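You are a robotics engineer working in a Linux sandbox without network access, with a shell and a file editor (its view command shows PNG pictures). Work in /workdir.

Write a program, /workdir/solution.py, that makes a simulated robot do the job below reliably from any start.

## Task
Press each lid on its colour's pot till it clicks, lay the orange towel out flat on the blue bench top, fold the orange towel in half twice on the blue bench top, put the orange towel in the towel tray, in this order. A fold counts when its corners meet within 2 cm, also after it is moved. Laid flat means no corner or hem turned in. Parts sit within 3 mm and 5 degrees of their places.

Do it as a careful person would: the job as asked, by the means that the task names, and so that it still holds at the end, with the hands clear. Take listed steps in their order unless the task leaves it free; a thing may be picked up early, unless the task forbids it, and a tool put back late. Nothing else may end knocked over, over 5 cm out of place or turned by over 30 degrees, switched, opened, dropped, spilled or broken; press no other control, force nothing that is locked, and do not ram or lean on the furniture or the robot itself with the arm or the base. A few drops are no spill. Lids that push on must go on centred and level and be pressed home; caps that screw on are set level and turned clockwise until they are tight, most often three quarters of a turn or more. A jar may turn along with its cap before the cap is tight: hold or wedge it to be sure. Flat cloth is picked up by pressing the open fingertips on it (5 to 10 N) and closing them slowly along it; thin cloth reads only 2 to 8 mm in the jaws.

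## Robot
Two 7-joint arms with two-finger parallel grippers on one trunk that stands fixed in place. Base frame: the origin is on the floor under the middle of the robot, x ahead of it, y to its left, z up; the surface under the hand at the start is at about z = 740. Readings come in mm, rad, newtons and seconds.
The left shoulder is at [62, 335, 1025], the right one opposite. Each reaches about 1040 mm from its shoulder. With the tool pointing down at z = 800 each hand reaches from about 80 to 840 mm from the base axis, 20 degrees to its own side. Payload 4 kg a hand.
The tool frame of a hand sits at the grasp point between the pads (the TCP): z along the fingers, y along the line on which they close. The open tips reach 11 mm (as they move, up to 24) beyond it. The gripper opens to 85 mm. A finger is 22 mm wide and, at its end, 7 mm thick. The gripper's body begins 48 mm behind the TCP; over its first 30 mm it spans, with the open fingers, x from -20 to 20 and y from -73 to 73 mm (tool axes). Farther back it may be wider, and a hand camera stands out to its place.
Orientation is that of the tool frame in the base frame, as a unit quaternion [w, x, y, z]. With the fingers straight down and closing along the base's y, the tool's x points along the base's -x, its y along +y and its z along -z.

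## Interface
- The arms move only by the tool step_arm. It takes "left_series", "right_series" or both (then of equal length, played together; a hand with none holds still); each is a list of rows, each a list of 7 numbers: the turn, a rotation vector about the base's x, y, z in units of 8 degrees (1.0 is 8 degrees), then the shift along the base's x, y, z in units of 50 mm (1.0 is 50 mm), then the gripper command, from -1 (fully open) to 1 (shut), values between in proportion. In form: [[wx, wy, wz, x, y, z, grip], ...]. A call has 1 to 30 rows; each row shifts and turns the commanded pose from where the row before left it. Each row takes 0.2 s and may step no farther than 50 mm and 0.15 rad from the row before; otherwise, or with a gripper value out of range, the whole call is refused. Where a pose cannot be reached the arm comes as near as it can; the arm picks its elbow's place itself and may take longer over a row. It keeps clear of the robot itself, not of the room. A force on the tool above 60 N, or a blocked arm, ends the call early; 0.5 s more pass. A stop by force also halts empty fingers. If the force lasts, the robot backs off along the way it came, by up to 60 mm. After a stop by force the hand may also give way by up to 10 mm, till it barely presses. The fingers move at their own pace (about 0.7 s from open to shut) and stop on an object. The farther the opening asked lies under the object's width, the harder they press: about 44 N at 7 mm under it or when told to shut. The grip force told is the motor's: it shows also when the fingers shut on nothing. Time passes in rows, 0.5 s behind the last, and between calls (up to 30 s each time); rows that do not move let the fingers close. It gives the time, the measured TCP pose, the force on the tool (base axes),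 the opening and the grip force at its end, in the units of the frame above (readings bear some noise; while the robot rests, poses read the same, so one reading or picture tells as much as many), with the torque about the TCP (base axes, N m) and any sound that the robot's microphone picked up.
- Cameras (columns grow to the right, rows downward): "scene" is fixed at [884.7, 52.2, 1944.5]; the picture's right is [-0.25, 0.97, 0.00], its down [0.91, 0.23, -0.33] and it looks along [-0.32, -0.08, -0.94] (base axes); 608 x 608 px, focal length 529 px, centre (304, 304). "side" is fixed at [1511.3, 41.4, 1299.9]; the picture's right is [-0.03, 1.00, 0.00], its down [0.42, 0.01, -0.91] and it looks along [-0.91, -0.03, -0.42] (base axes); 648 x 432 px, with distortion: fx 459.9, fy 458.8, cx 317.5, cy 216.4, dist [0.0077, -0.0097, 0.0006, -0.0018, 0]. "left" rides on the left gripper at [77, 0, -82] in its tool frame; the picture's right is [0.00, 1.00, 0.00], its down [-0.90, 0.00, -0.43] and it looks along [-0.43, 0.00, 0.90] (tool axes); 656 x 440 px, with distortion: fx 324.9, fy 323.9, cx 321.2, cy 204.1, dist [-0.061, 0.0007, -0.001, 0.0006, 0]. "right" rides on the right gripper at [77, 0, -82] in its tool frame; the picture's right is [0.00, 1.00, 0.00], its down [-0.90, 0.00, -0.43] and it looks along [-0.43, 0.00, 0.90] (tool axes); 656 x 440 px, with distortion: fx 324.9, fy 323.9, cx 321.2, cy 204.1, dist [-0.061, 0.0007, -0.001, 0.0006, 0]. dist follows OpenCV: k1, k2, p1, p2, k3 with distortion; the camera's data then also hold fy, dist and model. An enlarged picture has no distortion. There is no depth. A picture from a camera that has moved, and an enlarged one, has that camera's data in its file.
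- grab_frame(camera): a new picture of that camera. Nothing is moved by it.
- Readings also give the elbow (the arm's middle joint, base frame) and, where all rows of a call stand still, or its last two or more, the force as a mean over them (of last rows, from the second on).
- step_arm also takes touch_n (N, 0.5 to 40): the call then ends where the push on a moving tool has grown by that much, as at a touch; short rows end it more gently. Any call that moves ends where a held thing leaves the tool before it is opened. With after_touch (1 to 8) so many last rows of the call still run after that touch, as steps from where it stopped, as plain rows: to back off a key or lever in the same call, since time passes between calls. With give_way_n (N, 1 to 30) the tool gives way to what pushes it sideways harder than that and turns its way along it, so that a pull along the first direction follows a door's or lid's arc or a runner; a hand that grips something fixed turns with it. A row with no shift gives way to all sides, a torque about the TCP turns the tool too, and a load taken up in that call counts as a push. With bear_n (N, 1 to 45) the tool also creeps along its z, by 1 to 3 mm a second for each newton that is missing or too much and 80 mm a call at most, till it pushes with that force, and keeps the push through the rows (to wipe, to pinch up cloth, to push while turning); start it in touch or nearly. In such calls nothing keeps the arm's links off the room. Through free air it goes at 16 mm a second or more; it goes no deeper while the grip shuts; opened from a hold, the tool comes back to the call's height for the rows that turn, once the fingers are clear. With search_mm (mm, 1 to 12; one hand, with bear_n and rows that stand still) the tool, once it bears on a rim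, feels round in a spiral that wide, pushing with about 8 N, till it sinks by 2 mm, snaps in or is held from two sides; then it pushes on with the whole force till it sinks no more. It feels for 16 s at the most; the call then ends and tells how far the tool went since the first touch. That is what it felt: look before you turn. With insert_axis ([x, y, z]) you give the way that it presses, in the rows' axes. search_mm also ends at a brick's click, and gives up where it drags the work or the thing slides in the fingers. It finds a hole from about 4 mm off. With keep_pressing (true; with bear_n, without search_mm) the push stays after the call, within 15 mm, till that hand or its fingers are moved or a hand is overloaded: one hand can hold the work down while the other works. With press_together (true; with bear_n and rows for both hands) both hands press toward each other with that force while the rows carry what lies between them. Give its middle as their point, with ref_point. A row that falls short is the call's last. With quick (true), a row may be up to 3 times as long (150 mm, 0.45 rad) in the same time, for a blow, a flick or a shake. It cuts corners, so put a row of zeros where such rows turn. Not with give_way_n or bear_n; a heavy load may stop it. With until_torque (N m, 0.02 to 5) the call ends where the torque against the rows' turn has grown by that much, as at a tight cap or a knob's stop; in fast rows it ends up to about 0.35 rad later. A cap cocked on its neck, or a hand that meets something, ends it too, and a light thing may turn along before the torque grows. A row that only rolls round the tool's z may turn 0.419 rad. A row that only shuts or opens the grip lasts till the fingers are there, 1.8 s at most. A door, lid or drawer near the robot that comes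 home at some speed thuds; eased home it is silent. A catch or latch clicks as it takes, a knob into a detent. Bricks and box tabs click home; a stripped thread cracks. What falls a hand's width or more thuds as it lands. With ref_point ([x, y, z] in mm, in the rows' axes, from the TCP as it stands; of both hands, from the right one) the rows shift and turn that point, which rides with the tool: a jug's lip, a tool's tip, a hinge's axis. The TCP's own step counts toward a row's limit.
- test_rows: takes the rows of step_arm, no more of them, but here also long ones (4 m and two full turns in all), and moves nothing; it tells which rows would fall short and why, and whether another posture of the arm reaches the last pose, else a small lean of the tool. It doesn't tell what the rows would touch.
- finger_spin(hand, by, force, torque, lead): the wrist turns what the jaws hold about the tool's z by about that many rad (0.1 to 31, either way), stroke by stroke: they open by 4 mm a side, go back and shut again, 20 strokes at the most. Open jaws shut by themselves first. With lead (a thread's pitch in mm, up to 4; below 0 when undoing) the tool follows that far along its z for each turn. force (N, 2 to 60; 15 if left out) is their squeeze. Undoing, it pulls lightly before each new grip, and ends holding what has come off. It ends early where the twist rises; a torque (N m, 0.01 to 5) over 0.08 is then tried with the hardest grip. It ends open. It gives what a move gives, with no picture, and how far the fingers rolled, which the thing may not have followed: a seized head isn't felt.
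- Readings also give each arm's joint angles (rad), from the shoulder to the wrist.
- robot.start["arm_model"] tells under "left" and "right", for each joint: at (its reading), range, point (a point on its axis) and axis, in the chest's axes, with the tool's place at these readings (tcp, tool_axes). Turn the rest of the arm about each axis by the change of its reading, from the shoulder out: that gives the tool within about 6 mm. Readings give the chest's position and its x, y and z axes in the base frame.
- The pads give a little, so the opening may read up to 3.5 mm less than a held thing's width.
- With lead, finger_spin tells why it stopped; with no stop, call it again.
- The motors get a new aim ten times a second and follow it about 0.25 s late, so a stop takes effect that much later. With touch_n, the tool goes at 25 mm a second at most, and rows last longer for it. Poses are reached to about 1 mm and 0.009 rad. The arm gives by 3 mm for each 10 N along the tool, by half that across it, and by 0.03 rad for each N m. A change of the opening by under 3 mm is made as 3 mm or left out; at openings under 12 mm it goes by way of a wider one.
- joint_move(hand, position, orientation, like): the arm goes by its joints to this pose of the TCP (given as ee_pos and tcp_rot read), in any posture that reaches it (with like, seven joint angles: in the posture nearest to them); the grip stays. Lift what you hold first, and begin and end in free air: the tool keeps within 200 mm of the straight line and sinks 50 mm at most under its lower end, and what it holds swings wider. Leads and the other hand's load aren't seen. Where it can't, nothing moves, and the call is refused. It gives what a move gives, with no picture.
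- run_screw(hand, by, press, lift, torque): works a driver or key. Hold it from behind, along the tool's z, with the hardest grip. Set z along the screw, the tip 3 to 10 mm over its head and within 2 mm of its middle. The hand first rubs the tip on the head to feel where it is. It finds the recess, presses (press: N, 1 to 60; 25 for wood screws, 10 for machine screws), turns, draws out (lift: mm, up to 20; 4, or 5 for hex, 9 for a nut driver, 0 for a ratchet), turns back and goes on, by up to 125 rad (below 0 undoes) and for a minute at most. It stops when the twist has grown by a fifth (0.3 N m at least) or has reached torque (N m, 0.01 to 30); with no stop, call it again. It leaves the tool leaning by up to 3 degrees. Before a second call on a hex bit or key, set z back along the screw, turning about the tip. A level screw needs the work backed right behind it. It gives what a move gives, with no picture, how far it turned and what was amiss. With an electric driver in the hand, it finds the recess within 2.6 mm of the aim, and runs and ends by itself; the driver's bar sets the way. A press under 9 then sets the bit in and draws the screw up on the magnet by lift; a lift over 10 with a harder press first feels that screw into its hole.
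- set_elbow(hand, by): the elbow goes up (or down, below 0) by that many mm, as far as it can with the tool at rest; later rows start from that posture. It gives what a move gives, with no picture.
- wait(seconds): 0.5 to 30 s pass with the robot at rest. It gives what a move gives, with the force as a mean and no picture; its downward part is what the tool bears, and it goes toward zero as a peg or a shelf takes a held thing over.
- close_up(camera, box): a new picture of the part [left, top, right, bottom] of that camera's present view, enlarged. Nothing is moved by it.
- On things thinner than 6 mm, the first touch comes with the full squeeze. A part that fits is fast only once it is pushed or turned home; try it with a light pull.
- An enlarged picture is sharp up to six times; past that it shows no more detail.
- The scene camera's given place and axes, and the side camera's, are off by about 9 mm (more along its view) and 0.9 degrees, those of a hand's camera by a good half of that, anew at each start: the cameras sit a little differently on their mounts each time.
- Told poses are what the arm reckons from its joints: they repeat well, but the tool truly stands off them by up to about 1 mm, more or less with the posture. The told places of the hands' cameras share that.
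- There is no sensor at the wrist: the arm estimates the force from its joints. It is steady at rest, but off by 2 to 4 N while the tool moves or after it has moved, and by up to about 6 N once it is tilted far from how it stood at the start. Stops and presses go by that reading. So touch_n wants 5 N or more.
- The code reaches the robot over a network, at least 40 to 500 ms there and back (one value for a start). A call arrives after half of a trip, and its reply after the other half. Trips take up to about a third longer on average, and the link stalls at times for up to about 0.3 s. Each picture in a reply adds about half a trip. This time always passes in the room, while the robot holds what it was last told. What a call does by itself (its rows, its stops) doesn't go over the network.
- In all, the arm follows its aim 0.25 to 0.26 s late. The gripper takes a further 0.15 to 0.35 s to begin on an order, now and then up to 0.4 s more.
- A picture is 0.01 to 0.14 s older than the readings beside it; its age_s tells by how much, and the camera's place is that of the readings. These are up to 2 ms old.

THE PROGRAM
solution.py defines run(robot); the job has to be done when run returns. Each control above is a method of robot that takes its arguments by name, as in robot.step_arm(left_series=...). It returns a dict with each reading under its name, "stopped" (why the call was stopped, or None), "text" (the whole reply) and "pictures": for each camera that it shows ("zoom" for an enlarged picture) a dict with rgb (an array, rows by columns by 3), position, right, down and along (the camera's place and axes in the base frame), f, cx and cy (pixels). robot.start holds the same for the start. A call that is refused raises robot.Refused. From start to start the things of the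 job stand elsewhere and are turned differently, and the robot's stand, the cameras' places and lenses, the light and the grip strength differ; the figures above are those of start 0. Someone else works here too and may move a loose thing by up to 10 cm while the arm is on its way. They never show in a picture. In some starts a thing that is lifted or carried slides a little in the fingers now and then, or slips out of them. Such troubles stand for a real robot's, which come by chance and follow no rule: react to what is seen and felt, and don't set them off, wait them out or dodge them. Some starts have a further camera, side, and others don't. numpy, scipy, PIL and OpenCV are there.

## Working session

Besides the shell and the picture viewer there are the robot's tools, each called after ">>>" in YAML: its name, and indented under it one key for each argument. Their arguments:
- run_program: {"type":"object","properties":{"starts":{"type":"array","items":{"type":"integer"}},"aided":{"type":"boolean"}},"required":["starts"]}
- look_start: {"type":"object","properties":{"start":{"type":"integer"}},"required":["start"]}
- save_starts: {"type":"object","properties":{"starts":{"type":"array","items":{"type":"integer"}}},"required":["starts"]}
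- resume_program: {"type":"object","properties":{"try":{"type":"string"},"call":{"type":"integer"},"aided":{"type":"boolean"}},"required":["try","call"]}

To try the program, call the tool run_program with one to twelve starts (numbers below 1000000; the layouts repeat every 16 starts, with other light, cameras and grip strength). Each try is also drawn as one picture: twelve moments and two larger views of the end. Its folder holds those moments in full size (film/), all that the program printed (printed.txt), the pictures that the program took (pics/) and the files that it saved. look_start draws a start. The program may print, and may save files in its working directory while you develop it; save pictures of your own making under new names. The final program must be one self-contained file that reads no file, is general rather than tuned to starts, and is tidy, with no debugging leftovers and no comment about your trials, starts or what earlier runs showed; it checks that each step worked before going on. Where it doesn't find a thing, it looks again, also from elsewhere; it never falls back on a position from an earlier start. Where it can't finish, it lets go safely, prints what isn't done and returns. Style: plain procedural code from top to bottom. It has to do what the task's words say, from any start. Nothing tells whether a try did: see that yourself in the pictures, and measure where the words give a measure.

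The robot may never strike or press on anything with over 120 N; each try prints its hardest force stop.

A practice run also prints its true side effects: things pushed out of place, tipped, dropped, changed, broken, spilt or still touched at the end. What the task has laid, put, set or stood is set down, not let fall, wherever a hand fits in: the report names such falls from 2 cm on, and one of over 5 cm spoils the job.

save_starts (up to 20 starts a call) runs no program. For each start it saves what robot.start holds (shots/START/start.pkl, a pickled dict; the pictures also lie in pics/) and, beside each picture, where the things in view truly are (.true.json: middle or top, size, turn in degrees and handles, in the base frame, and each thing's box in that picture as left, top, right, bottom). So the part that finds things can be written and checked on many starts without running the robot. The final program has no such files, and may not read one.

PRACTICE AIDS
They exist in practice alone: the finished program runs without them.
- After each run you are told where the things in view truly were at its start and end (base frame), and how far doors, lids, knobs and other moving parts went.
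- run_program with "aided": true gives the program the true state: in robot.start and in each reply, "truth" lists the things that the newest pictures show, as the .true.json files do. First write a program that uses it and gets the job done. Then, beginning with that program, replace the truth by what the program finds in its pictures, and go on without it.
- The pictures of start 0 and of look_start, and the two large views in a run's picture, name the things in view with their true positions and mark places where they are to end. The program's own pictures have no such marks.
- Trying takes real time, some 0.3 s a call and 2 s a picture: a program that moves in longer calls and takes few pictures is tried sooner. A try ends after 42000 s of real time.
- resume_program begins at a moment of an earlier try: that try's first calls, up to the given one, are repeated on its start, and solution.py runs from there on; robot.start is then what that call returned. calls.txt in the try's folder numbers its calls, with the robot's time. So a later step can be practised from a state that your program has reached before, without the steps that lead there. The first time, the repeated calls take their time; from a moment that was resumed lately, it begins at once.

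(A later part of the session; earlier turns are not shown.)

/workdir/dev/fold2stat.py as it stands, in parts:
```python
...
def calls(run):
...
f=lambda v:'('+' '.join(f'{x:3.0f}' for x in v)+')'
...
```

```bash
cd /workdir && cat dev/fold2stat.py; python3 dev/fold2stat.py '108*' | cut -c1-250; python3 dev/fold2stat.py '112*' | cut -c1-250; diff src_108/70_fold.py src/70_fold.py; diff src_108/50_handling.py src/50_handling.py
```

```text
"""per second fold: where the held pair's corners are (top T, bottom B) from the right fingertips, and the final stack"""
import sys,glob,re,numpy as np
def calls(run):
    out=[]; tw=None; P={}
    for l in open(run+'/trace.txt'):
        if re.match(r'\d+ ',l): out.append(dict(n=int(l.split()[0]),head=l.split()[2],notes=[],tw=tw,P=dict(P)))
        elif l.startswith('     towel'): tw=np.array(eval(l[11:l.index('open')]),float)-[0,0,740]; out[-1]['tw']=tw
        elif l.startswith(('     l ','     r ')):
            P[l[5]]=(np.array(eval(l[7:l.index(']')+1]))-[0,0,740],float(re.search(r'w=([\d.]+)',l)[1])); out[-1]['P']=dict(P)
        elif l.startswith('## ') and out: out[-1]['notes'].append(l[3:].strip())
    return out
f=lambda v:'('+' '.join(f'{x:3.0f}' for x in v)+')'
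if __name__=='__main__':
  for run in sorted(glob.glob('/workdir/runs/'+sys.argv[1])):
    C=calls(run); top=None
    for i,c in enumerate(C):
        if any(n=='STAGE flat' for n in c['notes']): top=set(np.argsort(c['tw'][:,0])[:2])
        if any(n=='STAGE fold1' for n in c['notes']):
            o=c['tw']; R=set(np.argsort(o[:,1])[:2]); T=(R&top).pop(); B=(R-top).pop(); t=(top-R).pop(); b=({0,1,2,3}-R-top).pop()
            line=f"{run[-3:]}@{c['n']} B-T {f(o[B]-o[T])} b-t {f(o[b]-o[t])}"; done=False
            for d in C[i+1:]:
                N=' '.join(d['notes']); o=d['tw']
                if 'LOST' in N: break
                if 'REPORT eased' in N or 'REPORT hanging' in N: p,w=d['P']['r']; line+=f"\n   {d['n']} {'eased' if 'eased' in N else 'hang '} w {w} T {f(o[T]-p)} B {f(o[B]-p)}"+(f" b-t {f(o[b]-o[t])}" if 'hang' in N else '')
                if 'REPORT station' in N: p,w=d['P']['r']; last=f"\n   {d['n']} down  w {w} T {f(o[T]-p)} B {f(o[B]-p)} b {f(o[b]-p)} t {f(o[t]-p)}"
                if 'STAGE fold2' in N: line+=last+f"\n   {d['n']} end         T {f(o[T]-p)} B {f(o[B]-p)} b {f(o[b]-p)} t {f(o[t]-p)} MOST {max(np.linalg.norm(u-v) for u in o for v in o):.0f}"; done=True; break
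            if done: print(line)
144@245 B-T (  4   0  -3) b-t (  2  -1  -5)
   257 eased w 7.1 T (-12  -0 -15) B (-10   0 -21)
   263 hang  w 5.3 T ( -3  -1 -17) B (  1  -2 -22) b-t (  6  -3  -3)
   273 down  w 5.3 T ( -6  -3 -15) B ( -3  -2 -21) b ( -1 -36 -31) t ( -5 -28 -34)
   282 end         T (-13 -37 -31) B ( -7 -38 -32) b ( -7 -42 -34) t (-13 -33 -34) MOST 11
145@282 B-T (  1  -1  -1) b-t (  3  -3  -1)
   294 eased w 5.3 T (-12   1 -19) B (-10   1 -25)
   300 hang  w 5.3 T ( -6  -1 -21) B ( -2  -2 -26) b-t (  7   1  -2)
   310 down  w 5.3 T ( -8  -2 -21) B ( -4  -2 -27) b ( -9 -38 -31) t (-15 -30 -35)
   319 end         T (-12 -35 -32) B ( -9 -34 -33) b ( -8 -42 -35) t (-14 -34 -35) MOST 10
146@291 B-T ( -6  -9 -15) b-t ( -1  -4  -3)
   302 eased w 2.9 T (-10   0   6) B (-12   2 -24)
   308 hang  w 2.9 T ( -6   2   4) B ( -4   0 -27) b-t ( -2 -11   1)
   318 down  w 2.9 T ( -5   1   5) B ( -6  -0 -26) b ( -9 -35 -26) t (-11 -33 -34)
   327 end         T (  3 -10  -5) B ( -7 -12 -30) b ( -9 -36 -30) t (-11 -33 -34) MOST 40
149@247 B-T (  6   2  -2) b-t (  4   0  -1)
   259 eased w 4.0 T (-13   2 -20) B ( -8   3 -25)
   265 hang  w 4.0 T ( -4  -1 -23) B (  2  -2 -26) b-t (  0  -2   1)
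   275 down  w 4.0 T ( -8  -1 -21) B ( -3  -1 -25) b ( -8 -35 -28) t (-11 -24 -32)
   284 end         T ( -6 -32 -27) B ( -2 -31 -29) b ( -8 -36 -30) t (-11 -26 -33) MOST 11
150@332 B-T (  2  -2  -1) b-t (  5   2  -1)
   343 eased w 6.4 T ( -9  -2  -9) B (-10   0 -24)
   349 hang  w 6.0 T ( -6  -2 -12) B (148 -116 -230) b-t (160 -36 -19)
   359 down  w 5.6 T ( -7  -2 -10) B (232 -55 -23) b (173 -65 -33) t (-10 -39 -34)
   368 end         T (-12 -31 -33) B (233 -54 -23) b (174 -65 -32) t (-10 -42 -34) MOST 246
151@301 B-T (  3  -3  -1) b-t (  2   1  -1)
   312 eased w 3.6 T (  2   0  -7) B ( -6   2 -23)
   318 hang  w 3.6 T (  5  -0  -6) B (  3  -2 -24) b-t ( 10  -5 -14)
   328 down  w 3.6 T (  4   0  -7) B ( -1  -2 -24) b ( -7 -33 -28) t ( -8 -13 -32)
   337 end         T ( -5 -24 -22) B (  1 -32 -31) b ( -8 -36 -32) t ( -9 -16 -33) MOST 20
152@324 B-T (  7  -1  -7) b-t (  6  -2  -1)
   336 eased w 7.2 T ( -9  -3  -8) B ( -5   1 -25)
   342 hang  w 7.2 T ( -4  -4 -10) B (204 -116 -237) b-t ( 89  12 -24)
   352 down  w 7.2 T ( -7  -4  -9) B (245 -42 -33) b ( 94 -104 -31) t ( -9 -35 -28)
   365 end         T ( -8 -31 -33) B (267 -40 -33) b (112 -102 -19) t ( 12 -49 -30) MOST 275
153@239 B-T (  2  -2  -1) b-t (  4   0  -1)
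   251 eased w 4.3 T (-10   1 -19) B ( -8   1 -24)
   257 hang  w 4.3 T ( -0  -2 -22) B (  3  -2 -25) b-t ( -7  -4  -1)
   267 down  w 4.3 T ( -5  -3 -21) B ( -4  -3 -24) b ( -2 -40 -32) t (-10 -22 -34)
   276 end         T ( -6 -34 -32) B ( -7 -32 -32) b ( -4 -48 -34) t (-13 -31 -35) MOST 19
154@249 B-T (  2  -3  -1) b-t (  2  -1  -1)
   261 eased w 4.8 T (-11   0 -19) B ( -9   0 -24)
   267 hang  w 4.8 T ( -2  -3 -22) B (  2  -4 -26) b-t (  1  -4  -1)
   277 down  w 4.8 T ( -6  -2 -21) B ( -4  -2 -26) b (-10 -36 -31) t (-14 -27 -34)
   286 end         T (-10 -34 -31) B ( -8 -31 -31) b (-10 -39 -34) t (-14 -30 -34) MOST 9
155@286 B-T (  8   7   0) b-t (  4   6   0)
   297 eased w 3.2 T (-12   1 -22) B (  1   2 -18)
   303 hang  w 3.2 T ( -2  -2 -25) B (  9  -3 -15) b-t (  5 -23 -24)
   313 down  w 3.2 T ( -8  -1 -25) B (  4  -0 -18) b (-11 -37 -34) t (-23  -1 -32)
   322 end         T (-10 -29 -32) B (  5 -23 -28) b (-11 -39 -34) t (-23  -3 -31) MOST 38
138@262 B-T (  2  -4  -1) b-t (  2   0  -1)
   274 eased w 4.7 T (-10   0 -20) B ( -8   1 -26)
   280 hang  w 4.4 T (  1  -4 -22) B (  4  -4 -26) b-t (  3 -14   2)
   290 down  w 4.4 T ( -4  -2 -22) B (  0  -4 -26) b (-10 -28 -31) t (-12 -22 -33)
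   299 end         T (  2 -32 -31) B (  4 -32 -32) b (-10 -28 -33) t (-14 -22 -33) MOST 21
151@269 B-T ( -3  -5  -9) b-t (  2  -2  -2)
   280 eased w 5.3 T (  3  -1  -6) B (-12   1 -24)
   286 hang  w 5.0 T (  6  -3  -3) B ( -2  -2 -27) b-t (  0  -5  -1)
   296 down  w 5.0 T (  9  -0  -6) B ( -6  -2 -26) b ( -4 -36 -33) t (-10 -16 -35)
   305 end         T ( -4 -32 -18) B ( -5 -38 -33) b ( -5 -40 -35) t (-12 -20 -35) MOST 22
8c8
< EDGE_DEPTH = 39.0                    # how far in from its side the folded towel is held
---
> EDGE_DEPTH = 40.0                    # how far in from its side the folded towel is held
17c17
<              ((26, 42, 2), (-6, 9, 0)))
---
>              ((26, 42, 2), (-11, 9, 0)))
20c20
< TRAY_PATH = ((-76, -90, 62, 50), (-68, -30, 40, 42), (-45, 45, 24, 28), (10, 72, 16, 10), (78, 72, 13, -3))
---
> TRAY_PATH = ((-76, -90, 62, 50), (-68, -30, 44, 42), (-45, 35, 34, 30), (10, 59, 30, 10), (66, 60, 28, -4), (78, 60, 13, -6))
28a29,42
> def corners_meet(plan):
>     """Whether the four corners of the twice folded towel lie within 2 cm of each other.
> 
>     Where they do not, they make steps in its outline, or one layer sticks out and widens the hems' end.
>     """
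>     shape = shape_of(plan)
>     points = plan["outline"] @ np.column_stack([shape["along"], left_of(shape["along"])])
>     end = points[points[:, 0] < points[:, 0].min() + 50]
>     stack = end[end[:, 1] < end[:, 1].min() + 60]
>     steps = length(stack[np.argmin(stack @ [5, 1])] - stack[np.argmin(stack @ [1, 5])])
>     note('meet', round(steps, 1), round(np.ptp(end[:, 1]), 1))  #dev
>     return neatly_folded(shape, FOLDED_TWICE, 18) and steps < 23.5 and np.ptp(end[:, 1]) < FOLDED_TWICE[1] + 9.5
> 
> 
94,95c108,109
< def holds_all_layers(hand, inward):
<     """Whether the hand has cloth and has left no layer lying on the bench outside its fingers."""
---
> def holds_all_layers(hand, inward, thickest):
>     """Whether the hand squeezes its cloth flat and has left no layer lying on the bench outside its fingers."""
99c113
<     return has_cloth(hand) and seen < 0.3
---
>     return has_cloth(hand) and thickness(hand) < thickest and seen < 0.3
102c116
< def take_edges(plan, edges, line):
---
> def take_edges(plan, edges, line, thickest):
124c138
<         ease_up({hand: (edges[hand][0], None, -SIDE[hand] * line) for hand in empty})
---
>         ease_up({hand: (edges[hand][0], None, -SIDE[hand] * line) for hand in empty}, thickest)
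127c141
<         empty = [hand for hand in edges if not holds_all_layers(hand, edges[hand][1])]
---
>         empty = [hand for hand in edges if not holds_all_layers(hand, edges[hand][1], thickest + 0.4 + count)]
201c215
<         if take_edges(None if count else plan, edges, line):
---
>         if take_edges(None if count else plan, edges, line, 5.4):
204c218,222
<             return overview(400, lay_doubled(holds, hem, angle))
---
>             plan = overview(400, lay_doubled(holds, hem, angle))
>             note('STAGE fold2')  #dev
>             if corners_meet(plan) and not corner_stands_up(shape_of(plan)):
>                 return plan
>             break
226,227d243
<         if not neatly_folded(shape, FOLDED_TWICE, 6 if count else 0):
<             break
230c246
<         if take_edges(None if count else plan, {"left": (edge, -along, 32, angle + 90, 4)}, along):
---
>         if take_edges(None if count else plan, {"left": (edge, -along, 32, angle + 90, 4)}, along, 12):
232,233c248,249
<             shape = shape_of(overview(400, state["tray"][0]))
<             if neatly_folded(shape, FOLDED_TWICE, 1) and max(outside("tray", corner) for corner in shape["corners"]) < 0:
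---
>             plan = overview(400, state["tray"][0], BENCH + 6)
>             if corners_meet(plan) and max(outside("tray", point) for point in plan["outline"]) < 3:
236a253,254
>         if not corners_meet(plan):
>             break
252d269
<             note('STAGE fold2')  #dev
97c97,98
<         if not travel(hand, shifted(at, [0, 0, 45]), height=at[2] + 90 * (length(aim[hand][:2] - at[:2]) > 30)):
---
>         arrived = travel(hand, shifted(at, [0, 0, 45]), height=at[2] + 90 * (length(aim[hand][:2] - at[:2]) > 30))
>         if not arrived or length(reading(hand, "ft_force")) > 12:
125,126c126,127
< def tighten(hands):
<     """Jaws that have come to rest on cloth without squeezing it do so once they are slackened and shut again."""
---
> def tighten(hands, thickest):
>     """Jaws that have come to rest on cloth without squeezing it flat do so once they are slackened and shut again."""
128c129,130
<         slack = [hand for hand in hands if thickness(hand) > 1 and reading(hand, "grasp_force") < FIRM_GRIP]
---
>         slack = [hand for hand in hands
>                  if thickness(hand) > (1 if reading(hand, "grasp_force") < FIRM_GRIP else thickest)]
135c137
< def ease_up(grips):
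---
> def ease_up(grips, thickest=OPEN):
139c141
<     tighten(grips)
---
>     tighten(grips, thickest)
```

```bash
cd /workdir && sed -i "s/if 'LOST' in N: break/if 'LOST' in N and 'STAGE fold2' not in N: break/" dev/fold2stat.py && python3 dev/fold2stat.py '112*' | cut -c1-250; python3 dev/story.py '112*146' | cut -c1-200;  python3 dev/story.py '112*150' | cut -c1-200
```

```text
138@262 B-T (  2  -4  -1) b-t (  2   0  -1)
   274 eased w 4.7 T (-10   0 -20) B ( -8   1 -26)
   280 hang  w 4.4 T (  1  -4 -22) B (  4  -4 -26) b-t (  3 -14   2)
   290 down  w 4.4 T ( -4  -2 -22) B (  0  -4 -26) b (-10 -28 -31) t (-12 -22 -33)
   299 end         T (  2 -32 -31) B (  4 -32 -32) b (-10 -28 -33) t (-14 -22 -33) MOST 21
139@299 B-T (  4  -4   0) b-t (  2  -4  -1)
   313 eased w 5.2 T (-13   0 -21) B (-11   1 -25)
   319 hang  w 5.2 T ( -3  -2 -25) B (  0  -3 -28) b-t (  7 -28   0)
   329 down  w 5.2 T ( -8  -3 -23) B ( -5  -2 -27) b ( -1 -29 -34) t ( -8 -17 -34)
   338 end         T ( -7 -28 -32) B ( -4 -30 -34) b ( 11 -40 -34) t (  3 -28 -34) MOST 22
140@283 B-T (  2  -2  -1) b-t (  2  -3  -3)
   295 eased w 4.9 T (-11   1 -16) B ( -9   2 -24)
   301 hang  w 4.9 T ( -2  -1 -19) B (  3  -3 -24) b-t ( -3 -11  -5)
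   311 down  w 4.9 T ( -7  -2 -18) B ( -4  -2 -26) b ( -3 -35 -34) t ( -9 -23 -36)
   320 end         T ( -5 -32 -34) B ( -1 -35 -36) b ( 11 -39 -36) t (  0 -27 -36) MOST 18
141@287 B-T (  2   1  -3) b-t (  3   0  -1)
   301 eased w 4.8 T (-13   0 -20) B ( -9   1 -25)
   307 hang  w 4.8 T ( -2  -2 -20) B (  3  -3 -24) b-t ( 13 -14  -3)
   317 down  w 4.8 T ( -3  -2 -20) B (  0  -1 -25) b (  4 -28 -14) t (-17  -8 -34)
   326 end         T ( -5 -32 -27) B ( -4 -17 -32) b ( -2 -38 -28) t (-17 -13 -35) MOST 30
143@241 B-T (  3   1  -4) b-t (  3  -2  -1)
   255 eased w 5.9 T (-10   1 -21) B ( -9   2 -25)
   272 eased w 3.2 T (-11   1 -21) B ( -8   1 -32)
   289 eased w 4.9 T (-12   1 -22) B (-16   2 -23)
   295 hang  w 4.9 T ( -1  -2 -24) B ( -4  -1 -28) b-t ( 10   8 -12)
   305 down  w 4.3 T ( -6  -2 -22) B (-10  -2 -24) b ( -5 -30 -34) t (-28  -4 -33)
   314 end         T ( -7 -29 -32) B (-10 -25 -34) b ( -2 -35 -34) t (-27  -7 -33) MOST 38
144@258 B-T (  6  -1  -2) b-t (  2  -2  -1)
   270 eased w 4.3 T (-11   0 -16) B ( -9   1 -24)
   276 hang  w 4.3 T ( -3  -1 -19) B (  2  -3 -25) b-t (  8   1  -5)
   286 down  w 4.3 T ( -7  -3 -18) B ( -3  -2 -24) b (  1 -38 -32) t ( -6 -30 -32)
   295 end         T ( -4 -33 -30) B ( -6 -34 -32) b (  1 -42 -34) t ( -7 -33 -34) MOST 12
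146@267 B-T (  4   4  -7) b-t (  1   2  -2)
   279 eased w 2.3 T ( -6   0  -6) B ( -2   2 -24)
   285 hang  w 2.3 T ( -4   0  -7) B (  4  -2 -23) b-t ( -2 -15 -54)
   295 down  w 2.3 T ( -4  -0  -7) B (  3  -1 -23) b (-10 -41 -34) t ( 27  90 -34)
   304 end         T ( -8 -31 -29) B ( -5 -18 -25) b (-10 -41 -34) t ( 27  90 -34) MOST 136
151@269 B-T ( -3  -5  -9) b-t (  2  -2  -2)
   280 eased w 5.3 T (  3  -1  -6) B (-12   1 -24)
   286 hang  w 5.0 T (  6  -3  -3) B ( -2  -2 -27) b-t (  0  -5  -1)
   296 down  w 5.0 T (  9  -0  -6) B ( -6  -2 -26) b ( -4 -36 -33) t (-10 -16 -35)
   305 end         T ( -4 -32 -18) B ( -5 -38 -33) b ( -5 -40 -35) t (-12 -20 -35) MOST 22
152@253 B-T (  5   3  -1) b-t (  8  -2  -1)
   264 eased w 3.2 T (-11   1 -20) B ( -6   1 -22)
   270 hang  w 3.2 T ( -0  -2 -22) B (  6  -3 -22) b-t (-10  -6   3)
   280 down  w 3.2 T ( -6  -3 -21) B ( -1  -2 -23) b ( -6 -37 -33) t (-14 -16 -35)
   289 end         T ( -2 -36 -33) B (  3 -32 -33) b ( -5 -39 -35) t (-14 -18 -35) MOST 23
153@302 B-T (  2  10   0) b-t ( 10  10   0)
   314 eased w 4.1 T (-10   1 -19) B ( -8   2 -25)
   320 hang  w 4.1 T ( -1  -2 -22) B (  4  -3 -26) b-t ( -2 -11 -16)
   330 down  w 4.1 T ( -7  -1 -20) B ( -3  -1 -26) b ( -8 -37 -34) t (-19  -4 -34)
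   339 end         T ( -7 -33 -29) B ( -0 -16 -31) b ( -5 -42 -34) t (-18 -10 -34) MOST 35
155@306 B-T (  2  -5  -1) b-t (  4  -5  -1)
   320 eased w 10.8 T (-11  -5  -4) B (-19 -28 -55)
   337 eased w 5.2 T (-13   0 -18) B (-19   0 -20)
   343 hang  w 5.2 T ( -4  -2 -21) B ( -8  -1 -26) b-t (  9 -57  -1)
   353 down  w 5.2 T ( -7  -4 -19) B (-12  -5 -23) b ( -1 -47 -35) t (-13 -19 -35)
   362 end         T ( -3 -35 -32) B (-11 -36 -34) b ( -4 -51 -35) t (-16 -23 -35) MOST 30
== 112_start146
203 t312 tray [601 434] 12 [300 239]
206 t317 strip 322.0 [-220 287]
   212 overview hems 123 224 sides 200 91 diag 97 303 top 795.0 open 0.3  [1, 12, 4, 1]
212 t323 ACTION 0 [[(([511, 205]), 0.4), (([707, 73]), 2.0)]]
   218 t349 pinch l c3@22 flaw  w 2.3 lean 16 tw -180
   218 t349 pinch r c2@36 flaw  w 2.3 lean 22 tw -170
   taut True 213 
   232 overview hems 293 288 sides 344 333 diag 439 452 top 747.0 open 0.72  [1, 1, -138, -119]
      shape [471 7] -4 [302 287.6] [22.4 2.6] [3.4 1.2 14.2 2] 1.3
232 t383 ACTION draw
   242 overview hems 290 295 sides 435 433 diag 526 521 top 747.0 open 1.0  [1, 1, 6, 2]
      shape [563 29] 1 [431.8 289.4] [3.2 10.6] [3.5 3.1 1.9 1.4] 1.3
246 t419 STAGE flat
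   258 t448 pinch l c3@200 flaw  w 2.0 lean 4 tw -180
   258 t448 pinch r c2@197 flaw  w 2.3 lean 4 tw -180
   267 overview hems 294 296 sides 3 9 diag 298 292 top 752.0 open 0.51  [3, 2, 9, 5]
267 t471 STAGE fold1
      shape [467 34] 90 [294.3 209] [2.6 3.3] [2.8 0.3 0.3 1.6] 1.3
   278 t493 pinch r c2@38 flaw  w 2.3 lean 6 tw 180
   278 t493 pinch l c1@196 flaw  w 2.3 lean 6 tw 82
   304 overview hems 25 126 sides 136 14 diag 11 113 top 779.0 open 0.27  [1, 10, 6, 1]
304 t531 STAGE fold2
304 t531 LOST ['see_to_towel', 'fold_again']
   310 overview hems 25 126 sides 136 14 diag 11 113 top 779.0 open 0.27  [1, 10, 6, 1]
310 t547 ACTION 0 []
   319 t576 pinch r c1@19 flaw 0.6 w 2.9 lean 0 tw 177
   334 overview hems 63 129 sides 128 69 diag 29 70 top 795.0 open 0.2  [4, 16, 15, 1]
334 t618 ACTION 0 []
   343 t642 pinch r c2@24 flaw 1.5 w 10.4 lean 0 tw -168
348 t657 keeper right False 10.4 [2.5, 2.2]
   356 t679 pinch l c0@13 flaw 2.6 w 2.9 lean 0 tw 90
   taut False 390 
   365 raise_elbow<lay_as_triangle<take_hem_by_ right hand out of reach, approached as far as the arm can: row 1
   368 peaks [('0.4', '0.99', '231'), ('0.9', '-0.2', '296'), ('1.6', '-0.91', '34')]
   376 t719 pinch l c3@24 flaw 0.3 w 2.3 lean 1 tw -180
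   taut False 255 
   390 overview hems 292 279 sides 356 314 diag 424 454 top 751.0 open 0.74  [1, 1, -99, -93]
      shape [475 13] -6 [312.8 286.5] [40.8 0.9] [6.9 1.9 0.8 9.6] 1.3
390 t751 ACTION draw
   400 overview hems 292 286 sides 422 386 diag 489 504 top 755.0 open 0.97  [4, 1, 10, 5]
      shape [563 27] 1 [425.9 287.7] [9.8 1] [6.8 4.4 20.3 15] 2.1
400 t780 ACTION smooth
400 t780 strokes -1 ['right']
   406 smoothed hems 292 275 sides 428 404 diag 503 503 top 764.0 open 0.96  [1, 1, 24, 5]
406 t797 strokes 1 ['left', 'right']
   412 smoothed hems 294 275 sides 428 407 diag 505 505 top 764.0 open 0.96  [1, 1, 24, 5]
   416 overview hems 294 275 sides 428 407 diag 505 505 top 764.0 open 0.96  [1, 1, 24, 5]
      shape [547 10] 5 [423.7 285.9] [11.1 5.2] [4.3 0.8 2.6 6.6] 1.5
420 t833 STAGE flat
== 112_start150
162 t279 tray [552 354] 11 [300 240]
165 t285 strip 271.0 [-270 208]
   171 overview hems 89 163 sides 150 136 diag 124 231 top 801.0 open 0.24  [1, 17, 1, 1]
171 t290 ACTION 0 []
   181 t325 pinch l c1@27 flaw 1.0 w 6.0 lean 1 tw 168
186 t340 keeper left False 5.2 [2.7]
   194 t363 pinch r c3@18 flaw 3.0 w 3.2 lean 0 tw -90
   taut False 385 
   203 raise_elbow<lay_as_triangle<take_hem_by_ left hand out of reach, approached as far as the arm can: row 1
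   206 peaks [('0.4', '-0.24', '267'), ('1.8', '0.96', '373'), ('2.0', '-0.94', '29')]
   213 overview hems 90 187 sides 387 240 diag 256 332 top 782.0 open 0.3  [1, 30, 1, 6]
213 t403 ACTION 0 []
   221 t424 pinch l c2@23 flaw 0.5 w 2.3 lean 0 tw -180
226 t439 keeper left True 2.3 [1.0, 1.0, 2.8]
   234 t456 pinch r c0@40 flaw 0.8 w 10.4 lean 0 tw -127
   taut False 390 
   243 raise_elbow<lay_as_triangle<take_hem_by_ left hand out of reach, approached as far as the arm can: row 1
   246 peaks [('0.4', '0.03', '349'), ('0.4', '1.0', '224'), ('1.2', '0.82', '392')]
   254 t502 pinch r c3@22 flaw 0.3 w 2.3 lean 0 tw -176
   taut False 257 
   268 overview hems 281 293 sides 355 355 diag 462 451 top 753.0 open 0.78  [12, 1, -92, -92]
      shape [438 -36] -2 [329.4 286.8] [6.1 0.1] [4.5 0.4 0.9 1.7] 2.0
268 t535 ACTION draw
   278 overview hems 274 295 sides 430 437 diag 522 515 top 755.0 open 0.99  [12, 1, 1, 5]
      shape [522 -30] 0 [426.1 288] [10.4 10.2] [6.7 4.8 1 1.3] 3.0
282 t570 STAGE flat
   294 t602 pinch l c2@185 flaw  w 2.3 lean 4 tw -180
   294 t602 pinch r c0@197 flaw  w 2.3 lean 4 tw -180
   303 overview hems 290 298 sides 20 32 diag 317 271 top 756.0 open 0.52  [1, 3, 1, 8]
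303 t625 STAGE fold1
      shape [469 -13] 89 [303.7 207.1] [21.7 7.9] [19 3.6 0.5 2.3] 1.3
303 t625 LOST ['see_to_towel', 'fold_again']
   309 overview hems 290 298 sides 20 32 diag 317 271 top 756.0 open 0.52  [1, 3, 1, 8]
      shape [468 -13] 89 [303 206.9] [21.6 7.4] [19.6 3.6 1.1 1.1] 1.3
309 t640 ACTION 0 [[(([580, 133]), 0.5), (([568, -160]), 2.0)], [(([362, -167]), 0.7), (([368, 120]), 2.0)]]
   318 t667 pinch r c3@13 flaw 0.4 w 2.9 lean 0 tw 177
   336 overview hems 138 132 sides 34 34 diag 154 123 top 799.0 open 0.22  [1, 1, 1, 1]
336 t714 ACTION 0 []
   345 t738 pinch r c1@113 flaw 0.2 w 4.8 lean 0 tw 0
351 t758 keeper right False 4.0 [1.7]
   359 t776 pinch l c3@22 flaw 1.8 w 2.3 lean 0 tw 90
   taut True 286 
   368 raise_elbow<lay_as_triangle<take_hem_by_ right hand out of reach, approached as far as the arm can: row 1
   371 peaks [('0.5', '0.92', '284'), ('0.6', '0.84', '303'), ('0.6', '-0.05', '140')]
```

```bash
cd /workdir && cat > dev/release.py <<'E'
import sys,glob,numpy as np
sys.path.insert(0,'/workdir/dev')
from fold2stat import calls,f
for run in sorted(sum((glob.glob('/workdir/runs/'+g) for g in sys.argv[1:]),[])):
    C=calls(run)
    for i,c in enumerate(C):
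        if any(n=='STAGE flat' for n in c['notes']): top=set(np.argsort(c['tw'][:,0])[:2])
        if any(n=='STAGE fold1' for n in c['notes']):
            o=c['tw']; R=set(np.argsort(o[:,1])[:2]); T=(R&top).pop(); B=(R-top).pop(); t=(top-R).pop(); b=({0,1,2,3}-R-top).pop()
            seq=[]
            for d in C[i+1:]:
                N=' '.join(d['notes'])
                if 'LOST' in N and 'STAGE fold2' not in N: break
                if 'REPORT station' in N or 'REPORT hanging' in N or 'REPORT released' in N or 'REPORT after press' in N or 'REPORT pressed' in N: seq.append((d['n'],N.split('REPORT ')[1].split()[0],d['tw'],d['P']))
                if 'STAGE fold2' in N:
                    k=[j for j,s in enumerate(seq) if s[1]=='hanging'][-1]; p=seq[k+3][3]['r'][0]*[1,1,0]
                    print(run[-12:])
                    for n,tag,o,P in seq[k:]: print(f"   {n} {tag:9s} T {f(o[T]-p)} B {f(o[B]-p)} b {f(o[b]-p)} t {f(o[t]-p)}  b-t {f(o[b]-o[t])} R {f(P['r'][0]-p)} L {f(P['l'][0]-p)} {P['l'][1]}")
                    break
E
python3 dev/release.py '112*' '108*15[134]'
```

```text
108_start151
   318 hanging   T ( 12 -94 303) B ( 10 -96 285) b ( 17 -94  20) t (  7 -89  34)  b-t ( 10  -5 -14) R (  6 -93 309) L (182 -135 280) 2.3
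   320 station   T ( 14 116 190) B (  8 116 173) b ( -5 -33   9) t ( -6 -12   5)  b-t (  1 -21   4) R ( 11 117 197) L (190  72 166) 2.3
   324 station   T ( 10  62 101) B (  5  62  84) b ( -4 -32  10) t ( -6 -12   6)  b-t (  2 -20   4) R (  6  63 108) L (190  32  86) 2.3
   328 station   T (  4   0  28) B ( -1  -2  11) b ( -7 -33   7) t ( -8 -13   3)  b-t (  1 -20   4) R (  0   0  35) L (186  -9  34) 2.3
   330 released  T (  5   0  28) B ( -1  -1  11) b ( -7 -33   7) t ( -8 -13   3)  b-t (  1 -20   4) R (  0   0  35) L (222  -7  93) 30.0
   331 released  T ( -4 -20  23) B ( -0 -23   4) b ( -8 -36   2) t ( -9 -16   1)  b-t (  1 -20   1) R (  0 -19  74) L (222  -7  93) 30.0
   332 pressed   T ( -4 -25   6) B (  2 -33   3) b ( -8 -36   1) t ( -9 -16   1)  b-t (  1 -20   0) R (  1 -33  30) L (222  -7  93) 30.0
   333 after     T ( -5 -24  13) B (  1 -32   4) b ( -8 -36   3) t ( -9 -16   2)  b-t (  1 -20   1) R (  0 -33  74) L (222  -7  93) 30.0
108_start153
   257 hanging   T ( -6 -108 286) B ( -3 -108 283) b (-11 -104  27) t ( -4 -100  28)  b-t ( -7  -4  -1) R ( -6 -105 308) L (162 -146 282) 2.9
   259 station   T ( -5 104 176) B ( -4 103 173) b ( -2 -38   4) t ( -9 -19   1)  b-t (  7 -19   3) R (  0 105 198) L (174  59 166) 2.9
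   263 station   T ( -9  58  88) B ( -8  58  84) b ( -2 -36   5) t ( -9 -18   2)  b-t (  7 -18   3) R ( -4  60 109) L (176  48  85) 2.9
   267 station   T ( -5  -3  15) B ( -4  -3  12) b ( -2 -40   4) t (-10 -22   2)  b-t (  8 -18   2) R (  0   0  36) L (181   9  33) 2.9
   269 released  T ( -6  -4  14) B ( -5  -3  11) b ( -5 -44   4) t (-12 -28   4)  b-t (  7 -16   0) R (  0   0  36) L (217  13  93) 29.5
   270 released  T ( -7 -28   7) B ( -7 -28   5) b ( -5 -47   2) t (-13 -30   1)  b-t (  8 -17   1) R (  1 -20  74) L (217  13  93) 29.5
   271 pressed   T ( -6 -34   3) B ( -7 -32   3) b ( -4 -48   1) t (-13 -31   1)  b-t (  9 -17   0) R (  3 -33  30) L (217  13  93) 29.5
   272 after     T ( -6 -34   4) B ( -7 -32   4) b ( -4 -48   2) t (-13 -31   1)  b-t (  9 -17   1) R (  3 -34  74) L (217  13  93) 29.5
108_start154
   267 hanging   T (  4 -106 286) B (  8 -107 282) b ( -6 -124  29) t ( -8 -120  30)  b-t (  1  -4  -1) R (  5 -104 308) L (175 -151 280) 2.4
   269 station   T (  4 104 177) B (  6 103 172) b ( -8 -34   6) t (-10 -25   3)  b-t (  3  -9   3) R ( 11 104 198) L (182  50 167) 2.4
   273 station   T ( -0  59  87) B (  2  58  82) b ( -8 -34   6) t (-10 -25   3)  b-t (  3  -9   3) R (  7  60 108) L (182  16  85) 2.4
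   277 station   T ( -6  -2  14) B ( -4  -2   9) b (-10 -36   4) t (-14 -27   1)  b-t (  3  -9   3) R (  0   0  35) L (177 -29  33) 2.4
   279 released  T ( -6  -2  14) B ( -4  -2   9) b (-10 -36   4) t (-14 -27   1)  b-t (  3  -9   3) R (  0   0  35) L (213 -31  93) 30.0
   280 released  T (-10 -25   5) B ( -8 -23   4) b (-10 -39   3) t (-14 -30   1)  b-t (  3  -9   2) R ( -1 -20  75) L (213 -31  93) 30.0
   281 pressed   T (-12 -35   5) B ( -8 -32   3) b (-10 -39   1) t (-14 -30   1)  b-t (  4  -9   0) R ( -2 -33  32) L (213 -31  93) 30.0
   282 after     T (-10 -34   4) B ( -8 -31   4) b (-10 -39   1) t (-14 -30   1)  b-t (  3  -9   0) R ( -2 -34  75) L (213 -31  93) 30.0
112_start138
   280 hanging   T (-30 -120 286) B (-26 -120 282) b (-22 -124  26) t (-26 -110  24)  b-t (  3 -14   2) R (-30 -116 308) L (137 -162 282) 2.9
   282 station   T (-28  94 177) B (-28  94 173) b ( -6 -40   3) t ( -8 -34   3)  b-t (  3  -6   0) R (-24  96 199) L (149  43 166) 2.9
   286 station   T (-12  56  86) B (-10  56  81) b ( -6 -32   3) t ( -8 -26   3)  b-t (  2  -6   0) R ( -7  59 107) L (172  43  85) 2.3
   290 station   T ( -4  -2  13) B (  0  -4   9) b (-10 -28   4) t (-12 -22   2)  b-t (  3  -7   2) R (  0   0  35) L (180 -10  33) 2.3
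   292 released  T ( -4  -2  14) B (  0  -2   9) b (-10 -28   4) t (-14 -22   2)  b-t (  3  -7   2) R (  0   0  35) L (216  -9  92) 29.6
   293 released  T (  2 -22   7) B (  2 -22   6) b (-10 -28   3) t (-14 -22   3)  b-t (  3  -7   0) R (  0 -18  75) L (216  -9  92) 29.6
   294 pressed   T (  2 -34   4) B (  4 -32   3) b (-10 -28   3) t (-14 -22   3)  b-t (  3  -7   0) R (  2 -33  31) L (216  -9  92) 29.6
   295 after     T (  2 -32   4) B (  4 -32   3) b (-10 -28   2) t (-14 -22   2)  b-t (  3  -7   0) R (  1 -32  75) L (216  -9  92) 29.6
112_start139
   319 hanging   T ( -2 -94 284) B (  1 -95 281) b ( -2 -101  28) t ( -9 -73  28)  b-t (  7 -28   0) R (  1 -92 309) L (171 -134 281) 2.4
   321 station   T ( -4 118 174) B ( -1 117 171) b ( -1 -24   1) t ( -8 -14   1)  b-t (  7 -10   0) R (  5 118 198) L (179  72 165) 2.4
   325 station   T ( -7  66  85) B ( -5  66  81) b ( -1 -24   1) t ( -8 -13   1)  b-t (  7 -11   0) R (  1  67 108) L (179  44  86) 2.4
   329 station   T ( -8  -3  12) B ( -5  -2   8) b ( -1 -29   1) t ( -8 -17   1)  b-t (  7 -12   0) R (  0   0  35) L (178  -3  33) 2.4
   331 released  T ( -8  -2  12) B ( -5  -2   8) b ( 11 -38   1) t (  3 -26   1)  b-t (  8 -12   0) R (  0   0  35) L (214  -1  93) 29.6
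   332 released  T ( -6 -24   8) B ( -4 -22   1) b ( 11 -40   1) t (  3 -28   1)  b-t (  8 -12   0) R (  1 -19  75) L (214  -1  93) 29.6
   333 pressed   T ( -7 -29   2) B ( -5 -32   1) b ( 11 -41   1) t (  3 -28   1)  b-t (  8 -13   0) R (  2 -33  31) L (214  -1  93) 29.6
   334 after     T ( -7 -28   3) B ( -4 -30   1) b ( 11 -40   1) t (  3 -28   1)  b-t (  8 -12   0) R (  2 -32  75) L (214  -1  93) 29.6
112_start140
   301 hanging   T ( -1 -107 289) B (  4 -109 284) b ( -6 -115  27) t ( -3 -104  32)  b-t ( -3 -11  -5) R (  1 -106 308) L (170 -148 281) 2.3
   303 station   T ( -1 104 180) B (  2 103 173) b ( -3 -28   1) t ( -9 -16   1)  b-t (  6 -12   0) R (  6 104 198) L (179  54 165) 2.3
   307 station   T ( -2  64  89) B (  0  63  82) b ( -3 -27   1) t ( -9 -15   1)  b-t (  6 -12   0) R (  5  65 107) L (180  30  86) 2.3
   311 station   T ( -7  -2  18) B ( -4  -2  11) b ( -3 -35   2) t ( -9 -23   1)  b-t (  6 -12   1) R (  0   0  36) L (178 -19  33) 2.3
   313 released  T ( -7  -1  18) B ( -4  -2  11) b ( 12 -38   2) t (  0 -25   1)  b-t ( 12 -13   1) R (  0   0  36) L (213 -19  92) 30.4
   314 released  T ( -5 -29   7) B ( -1 -30   1) b ( 11 -39   1) t (  0 -27   1)  b-t ( 11 -12   0) R ( -0 -19  76) L (213 -19  92) 30.4
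   315 pressed   T ( -5 -33   3) B ( -1 -36   1) b ( 11 -39   1) t (  0 -27   1)  b-t ( 11 -12   0) R ( -0 -33  31) L (213 -19  92) 30.4
   316 after     T ( -5 -32   3) B ( -1 -35   1) b ( 11 -39   1) t (  0 -27   1)  b-t ( 11 -12   0) R (  0 -33  76) L (213 -19  92) 30.4
112_start141
   307 hanging   T ( -1 -111 287) B (  4 -112 283) b (  0 -132  32) t (-13 -118  35)  b-t ( 13 -14  -3) R (  1 -109 308) L (162 -155 281) 2.8
   309 station   T ( -1 100 179) B (  2 100 174) b (  5 -26  22) t (-19  -7   2)  b-t ( 24 -19  20) R (  4 101 199) L (174  47 168) 2.8
   313 station   T ( -1  66  89) B (  2  66  84) b (  6 -25  24) t (-19  -6   2)  b-t ( 25 -19  22) R (  3  67 109) L (180  34  87) 2.3
   317 station   T ( -3  -2  16) B (  0  -1  11) b (  4 -28  22) t (-17  -8   2)  b-t ( 21 -20  20) R (  0   0  36) L (179 -10  34) 2.3
   319 released  T ( -4  -2  16) B ( -1  -1  11) b (  2 -29  20) t (-17  -8   2)  b-t ( 19 -21  18) R (  0   0  36) L (216  -7  92) 30.4
   320 released  T ( -6 -29  16) B ( -3 -17   4) b ( -2 -38   8) t (-17 -13   1)  b-t ( 15 -25   7) R (  0 -18  75) L (216  -7  92) 30.4
   321 pressed   T ( -2 -32   4) B ( -3 -16   3) b ( -3 -37   3) t (-17 -13   1)  b-t ( 14 -24   2) R (  0 -33  32) L (216  -7  92) 30.4
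   322 after     T ( -5 -32   9) B ( -4 -17   4) b ( -2 -38   8) t (-17 -13   1)  b-t ( 15 -25   7) R (  1 -32  76) L (216  -7  92) 30.4
112_start143
   295 hanging   T (-11 -106 284) B (-14 -105 280) b (-17 -115  23) t (-27 -123  35)  b-t ( 10   8 -12) R (-10 -104 308) L (156 -146 282) 3.2
   297 station   T (-12 104 176) B (-16 106 174) b ( -6 -34   1) t (-28  -8   3)  b-t ( 22 -26  -2) R ( -5 104 198) L (166  61 164) 3.2
   301 station   T (-12  61  87) B (-16  62  85) b ( -4 -27   1) t (-28  -2   2)  b-t ( 24 -25  -1) R ( -5  62 109) L (173  49  86) 3.2
   305 station   T ( -6  -2  13) B (-10  -2  11) b ( -5 -30   1) t (-28  -4   2)  b-t ( 23 -26  -1) R (  0   0  35) L (180   4  32) 3.2
   307 released  T ( -7  -2  12) B (-12  -2  10) b ( -3 -32   1) t (-27  -5   2)  b-t ( 24 -27  -1) R (  0   0  35) L (216   9  92) 30.1
   308 released  T ( -9 -25   9) B (-10 -16   1) b ( -2 -34   1) t (-27  -7   2)  b-t ( 25 -27  -1) R (  1 -20  75) L (216   9  92) 30.1
   309 pressed   T ( -5 -31   2) B (-11 -26   1) b ( -2 -36   1) t (-27  -7   2)  b-t ( 25 -29  -1) R (  2 -33  31) L (216   9  92) 30.1
   310 after     T ( -7 -29   3) B (-10 -25   1) b ( -2 -35   1) t (-27  -7   2)  b-t ( 25 -28  -1) R (  2 -34  75) L (216   9  92) 30.1
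112_start144
   276 hanging   T (-20 -103 289) B (-15 -105 283) b (-11 -97  20) t (-19 -98  25)  b-t (  8   1  -5) R (-17 -102 308) L (150 -140 282) 2.5
   278 station   T (-19 108 180) B (-16 107 173) b (  2 -29   1) t ( -5 -19   1)  b-t (  7 -10   0) R (-11 108 198) L (161  64 166) 2.5
   282 station   T (-14  65  92) B (-10  65  85) b (  1 -26   2) t ( -6 -17   1)  b-t (  7  -9   1) R ( -6  66 110) L (172  65  84) 2.5
   286 station   T ( -7  -3  17) B ( -3  -2  10) b (  1 -38   2) t ( -6 -30   2)  b-t (  7  -8   0) R (  0   0  34) L (178  21  33) 2.5
   288 released  T ( -8  -3  16) B ( -4  -3   9) b (  0 -40   2) t ( -7 -32   1)  b-t (  7  -8   1) R (  0   0  34) L (214  27  93) 30.4
   289 released  T ( -6 -28  15) B ( -7 -22   5) b (  1 -41   1) t ( -6 -33   1)  b-t (  7  -8   0) R (  3 -18  74) L (214  27  93) 30.4
   290 pressed   T ( -4 -35   6) B ( -5 -35   4) b (  1 -42   2) t ( -7 -33   1)  b-t (  8  -9   1) R (  6 -32  30) L (214  27  93) 30.4
   291 after     T ( -4 -33   5) B ( -6 -34   2) b (  1 -42   1) t ( -7 -33   1)  b-t (  8  -9   0) R (  5 -32  74) L (214  27  93) 30.4
112_start146
   285 hanging   T (  2 -82 302) B ( 10 -84 286) b ( -4 -90   6) t ( -2 -75  60)  b-t ( -2 -15 -54) R (  6 -82 309) L (174 -128 280) 2.0
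   287 station   T (  5 128 191) B ( 11 126 175) b ( -8 -30   1) t ( 28 100   1)  b-t (-36 -130   0) R (  9 127 198) L (179  80 166) 2.0
   291 station   T ( -1  69 100) B (  6  68  84) b ( -8 -30   1) t ( 28 101   2)  b-t (-36 -131  -1) R (  3  68 107) L (180  41  85) 2.0
   295 station   T ( -4  -0  28) B (  3  -1  12) b (-10 -41   1) t ( 27  90   1)  b-t (-37 -131   0) R (  0   0  35) L (178  -6  33) 2.0
   297 released  T ( -4  -0  28) B (  3  -0  12) b (-10 -41   1) t ( 27  90   1)  b-t (-37 -131   0) R (  0   0  35) L (214  -4  93) 30.1
   298 released  T ( -9 -29  16) B ( -1 -15  16) b (-10 -41   1) t ( 27  90   1)  b-t (-37 -131   0) R (  2 -19  76) L (214  -4  93) 30.1
   299 pressed   T ( -8 -31   3) B ( -6 -19   3) b (-10 -41   1) t ( 27  90   1)  b-t (-37 -131   0) R (  2 -33  31) L (214  -4  93) 30.1
   300 after     T ( -8 -31   6) B ( -5 -18  10) b (-10 -41   1) t ( 27  90   1)  b-t (-37 -131   0) R (  2 -32  76) L (214  -4  93) 30.1
112_start151
   286 hanging   T ( 10 -94 304) B (  1 -94 280) b (  3 -88  21) t (  3 -82  22)  b-t (  0  -5  -1) R (  4 -92 307) L (168 -138 281) 2.3
   288 station   T ( 17 114 192) B (  1 118 173) b ( -6 -28   1) t (-11  -8   1)  b-t (  5 -20   0) R (  8 118 198) L (178  68 166) 2.3
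   292 station   T (  9  64 102) B ( -7  64  83) b ( -5 -30   1) t (-11 -10   1)  b-t (  6 -20   0) R (  0  66 109) L (176  39  86) 2.3
   296 station   T (  9  -0  30) B ( -6  -2  10) b ( -4 -36   3) t (-10 -16   1)  b-t (  6 -20   2) R (  0   0  36) L (180  -8  33) 2.3
   298 released  T (  7  -2  29) B ( -8  -4  10) b ( -4 -36   2) t (-10 -16   1)  b-t (  6 -20   1) R (  0   0  36) L (216  -6  93) 30.4
   299 released  T ( -1 -26  27) B ( -6 -28   6) b ( -5 -40   1) t (-11 -20   1)  b-t (  6 -19   0) R ( -0 -19  76) L (216  -6  93) 30.4
   300 pressed   T ( -4 -32  16) B ( -5 -38   3) b ( -5 -40   1) t (-12 -20   1)  b-t (  7 -20   0) R (  0 -34  31) L (216  -6  93) 30.4
   301 after     T ( -4 -32  18) B ( -5 -38   3) b ( -5 -40   1) t (-12 -20   1)  b-t (  7 -19   0) R (  0 -33  76) L (216  -6  93) 30.4
112_start152
   270 hanging   T (-11 -108 287) B ( -5 -109 287) b (-26 -102  36) t (-16 -96  33)  b-t (-10  -6   3) R (-10 -106 309) L (157 -147 282) 2.5
   272 station   T (-11 104 177) B ( -5 103 175) b ( -5 -31   1) t (-13 -10   1)  b-t (  8 -21   0) R ( -4 105 198) L (170  54 164) 2.5
   276 station   T ( -7  64  87) B ( -2  64  85) b ( -5 -29   1) t (-13  -8   1)  b-t (  8 -21   0) R ( -1  66 108) L (176  41  86) 2.5
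   280 station   T ( -6  -3  15) B ( -1  -2  13) b ( -6 -37   3) t (-14 -16   1)  b-t (  8 -21   2) R (  0   0  36) L (179  -2  33) 2.5
   282 released  T ( -6  -3  15) B ( -1  -2  13) b ( -6 -37   2) t (-14 -16   1)  b-t (  8 -21   1) R (  0   0  36) L (214  -0  93) 30.2
   283 released  T (  1 -32   3) B (  1 -28   4) b ( -6 -39   1) t (-14 -18   1)  b-t (  8 -21   0) R (  2 -19  75) L (214  -0  93) 30.2
   284 pressed   T ( -2 -37   3) B (  3 -32   3) b ( -5 -39   1) t (-14 -18   1)  b-t (  9 -21   0) R (  3 -33  31) L (214  -0  93) 30.2
   285 after     T ( -2 -36   3) B (  3 -32   3) b ( -5 -39   1) t (-14 -18   1)  b-t (  9 -21   0) R (  2 -33  76) L (214  -0  93) 30.2
112_start153
   320 hanging   T (  5 -107 286) B ( 10 -108 282) b ( -0 -124  25) t (  2 -113  41)  b-t ( -2 -11 -16) R (  6 -105 308) L (182 -150 281) 1.9
   322 station   T (  5 106 177) B (  9 105 172) b ( -6 -33   1) t (-16  -1   1)  b-t ( 10 -32   0) R ( 12 106 198) L (195  55 166) 1.9
   326 station   T ( -3  65  88) B (  1  65  82) b ( -5 -33   1) t (-16  -2   1)  b-t ( 11 -31   0) R (  5  66 108) L (190  29  86) 1.9
   330 station   T ( -7  -1  15) B ( -3  -1   9) b ( -8 -37   1) t (-19  -4   1)  b-t ( 11 -33   0) R (  0   0  35) L (188 -16  34) 1.9
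   332 released  T ( -7  -1  15) B ( -3  -1  10) b ( -7 -36   1) t (-19  -4   1)  b-t ( 12 -32   0) R (  0   0  35) L (224 -16  92) 30.5
   333 released  T ( -7 -32   7) B ( -3 -19   3) b ( -6 -42   1) t (-18 -10   1)  b-t ( 12 -32   0) R (  1 -18  75) L (224 -16  92) 30.5
   334 pressed   T ( -7 -33   4) B (  1 -16   3) b ( -5 -42   1) t (-18 -10   1)  b-t ( 13 -32   0) R (  1 -32  31) L (224 -16  92) 30.5
   335 after     T ( -7 -33   6) B ( -0 -16   4) b ( -5 -42   1) t (-18 -10   1)  b-t ( 13 -32   0) R (  1 -32  76) L (224 -16  92) 30.5
112_start155
   343 hanging   T (-25 -93 288) B (-29 -92 283) b ( -1 -122  20) t (-10 -65  21)  b-t (  9 -57  -1) R (-21 -91 309) L (149 -133 281) 2.4
   345 station   T (-25 119 178) B (-30 120 174) b ( -5 -33   1) t (-13  -2   2)  b-t (  8 -31  -1) R (-16 120 197) L (155  74 166) 2.4
   349 station   T (-15  61  88) B (-21  61  84) b ( -5 -30   1) t (-13  -2   2)  b-t (  8 -28  -1) R ( -8  64 107) L (171  63  87) 2.4
   353 station   T ( -7  -4  17) B (-12  -5  13) b ( -1 -47   1) t (-13 -19   1)  b-t ( 12 -28   0) R (  0   0  36) L (176  16  33) 2.4
   355 released  T ( -8  -4  16) B (-13  -5  12) b ( -4 -49   1) t (-14 -21   1)  b-t ( 10 -28   0) R (  0   0  36) L (211  22  93) 30.4
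   356 released  T ( -4 -32   6) B (-11 -34   2) b ( -3 -51   1) t (-16 -23   1)  b-t ( 13 -28   0) R (  3 -18  76) L (211  22  93) 30.4
   357 pressed   T ( -3 -37   3) B (-11 -36   2) b ( -4 -51   1) t (-16 -23   1)  b-t ( 12 -28   0) R (  5 -33  31) L (211  22  93) 30.4
   358 after     T ( -3 -35   4) B (-11 -36   2) b ( -4 -51   1) t (-16 -23   1)  b-t ( 12 -28   0) R (  6 -31  77) L (211  22  93) 30.4
```

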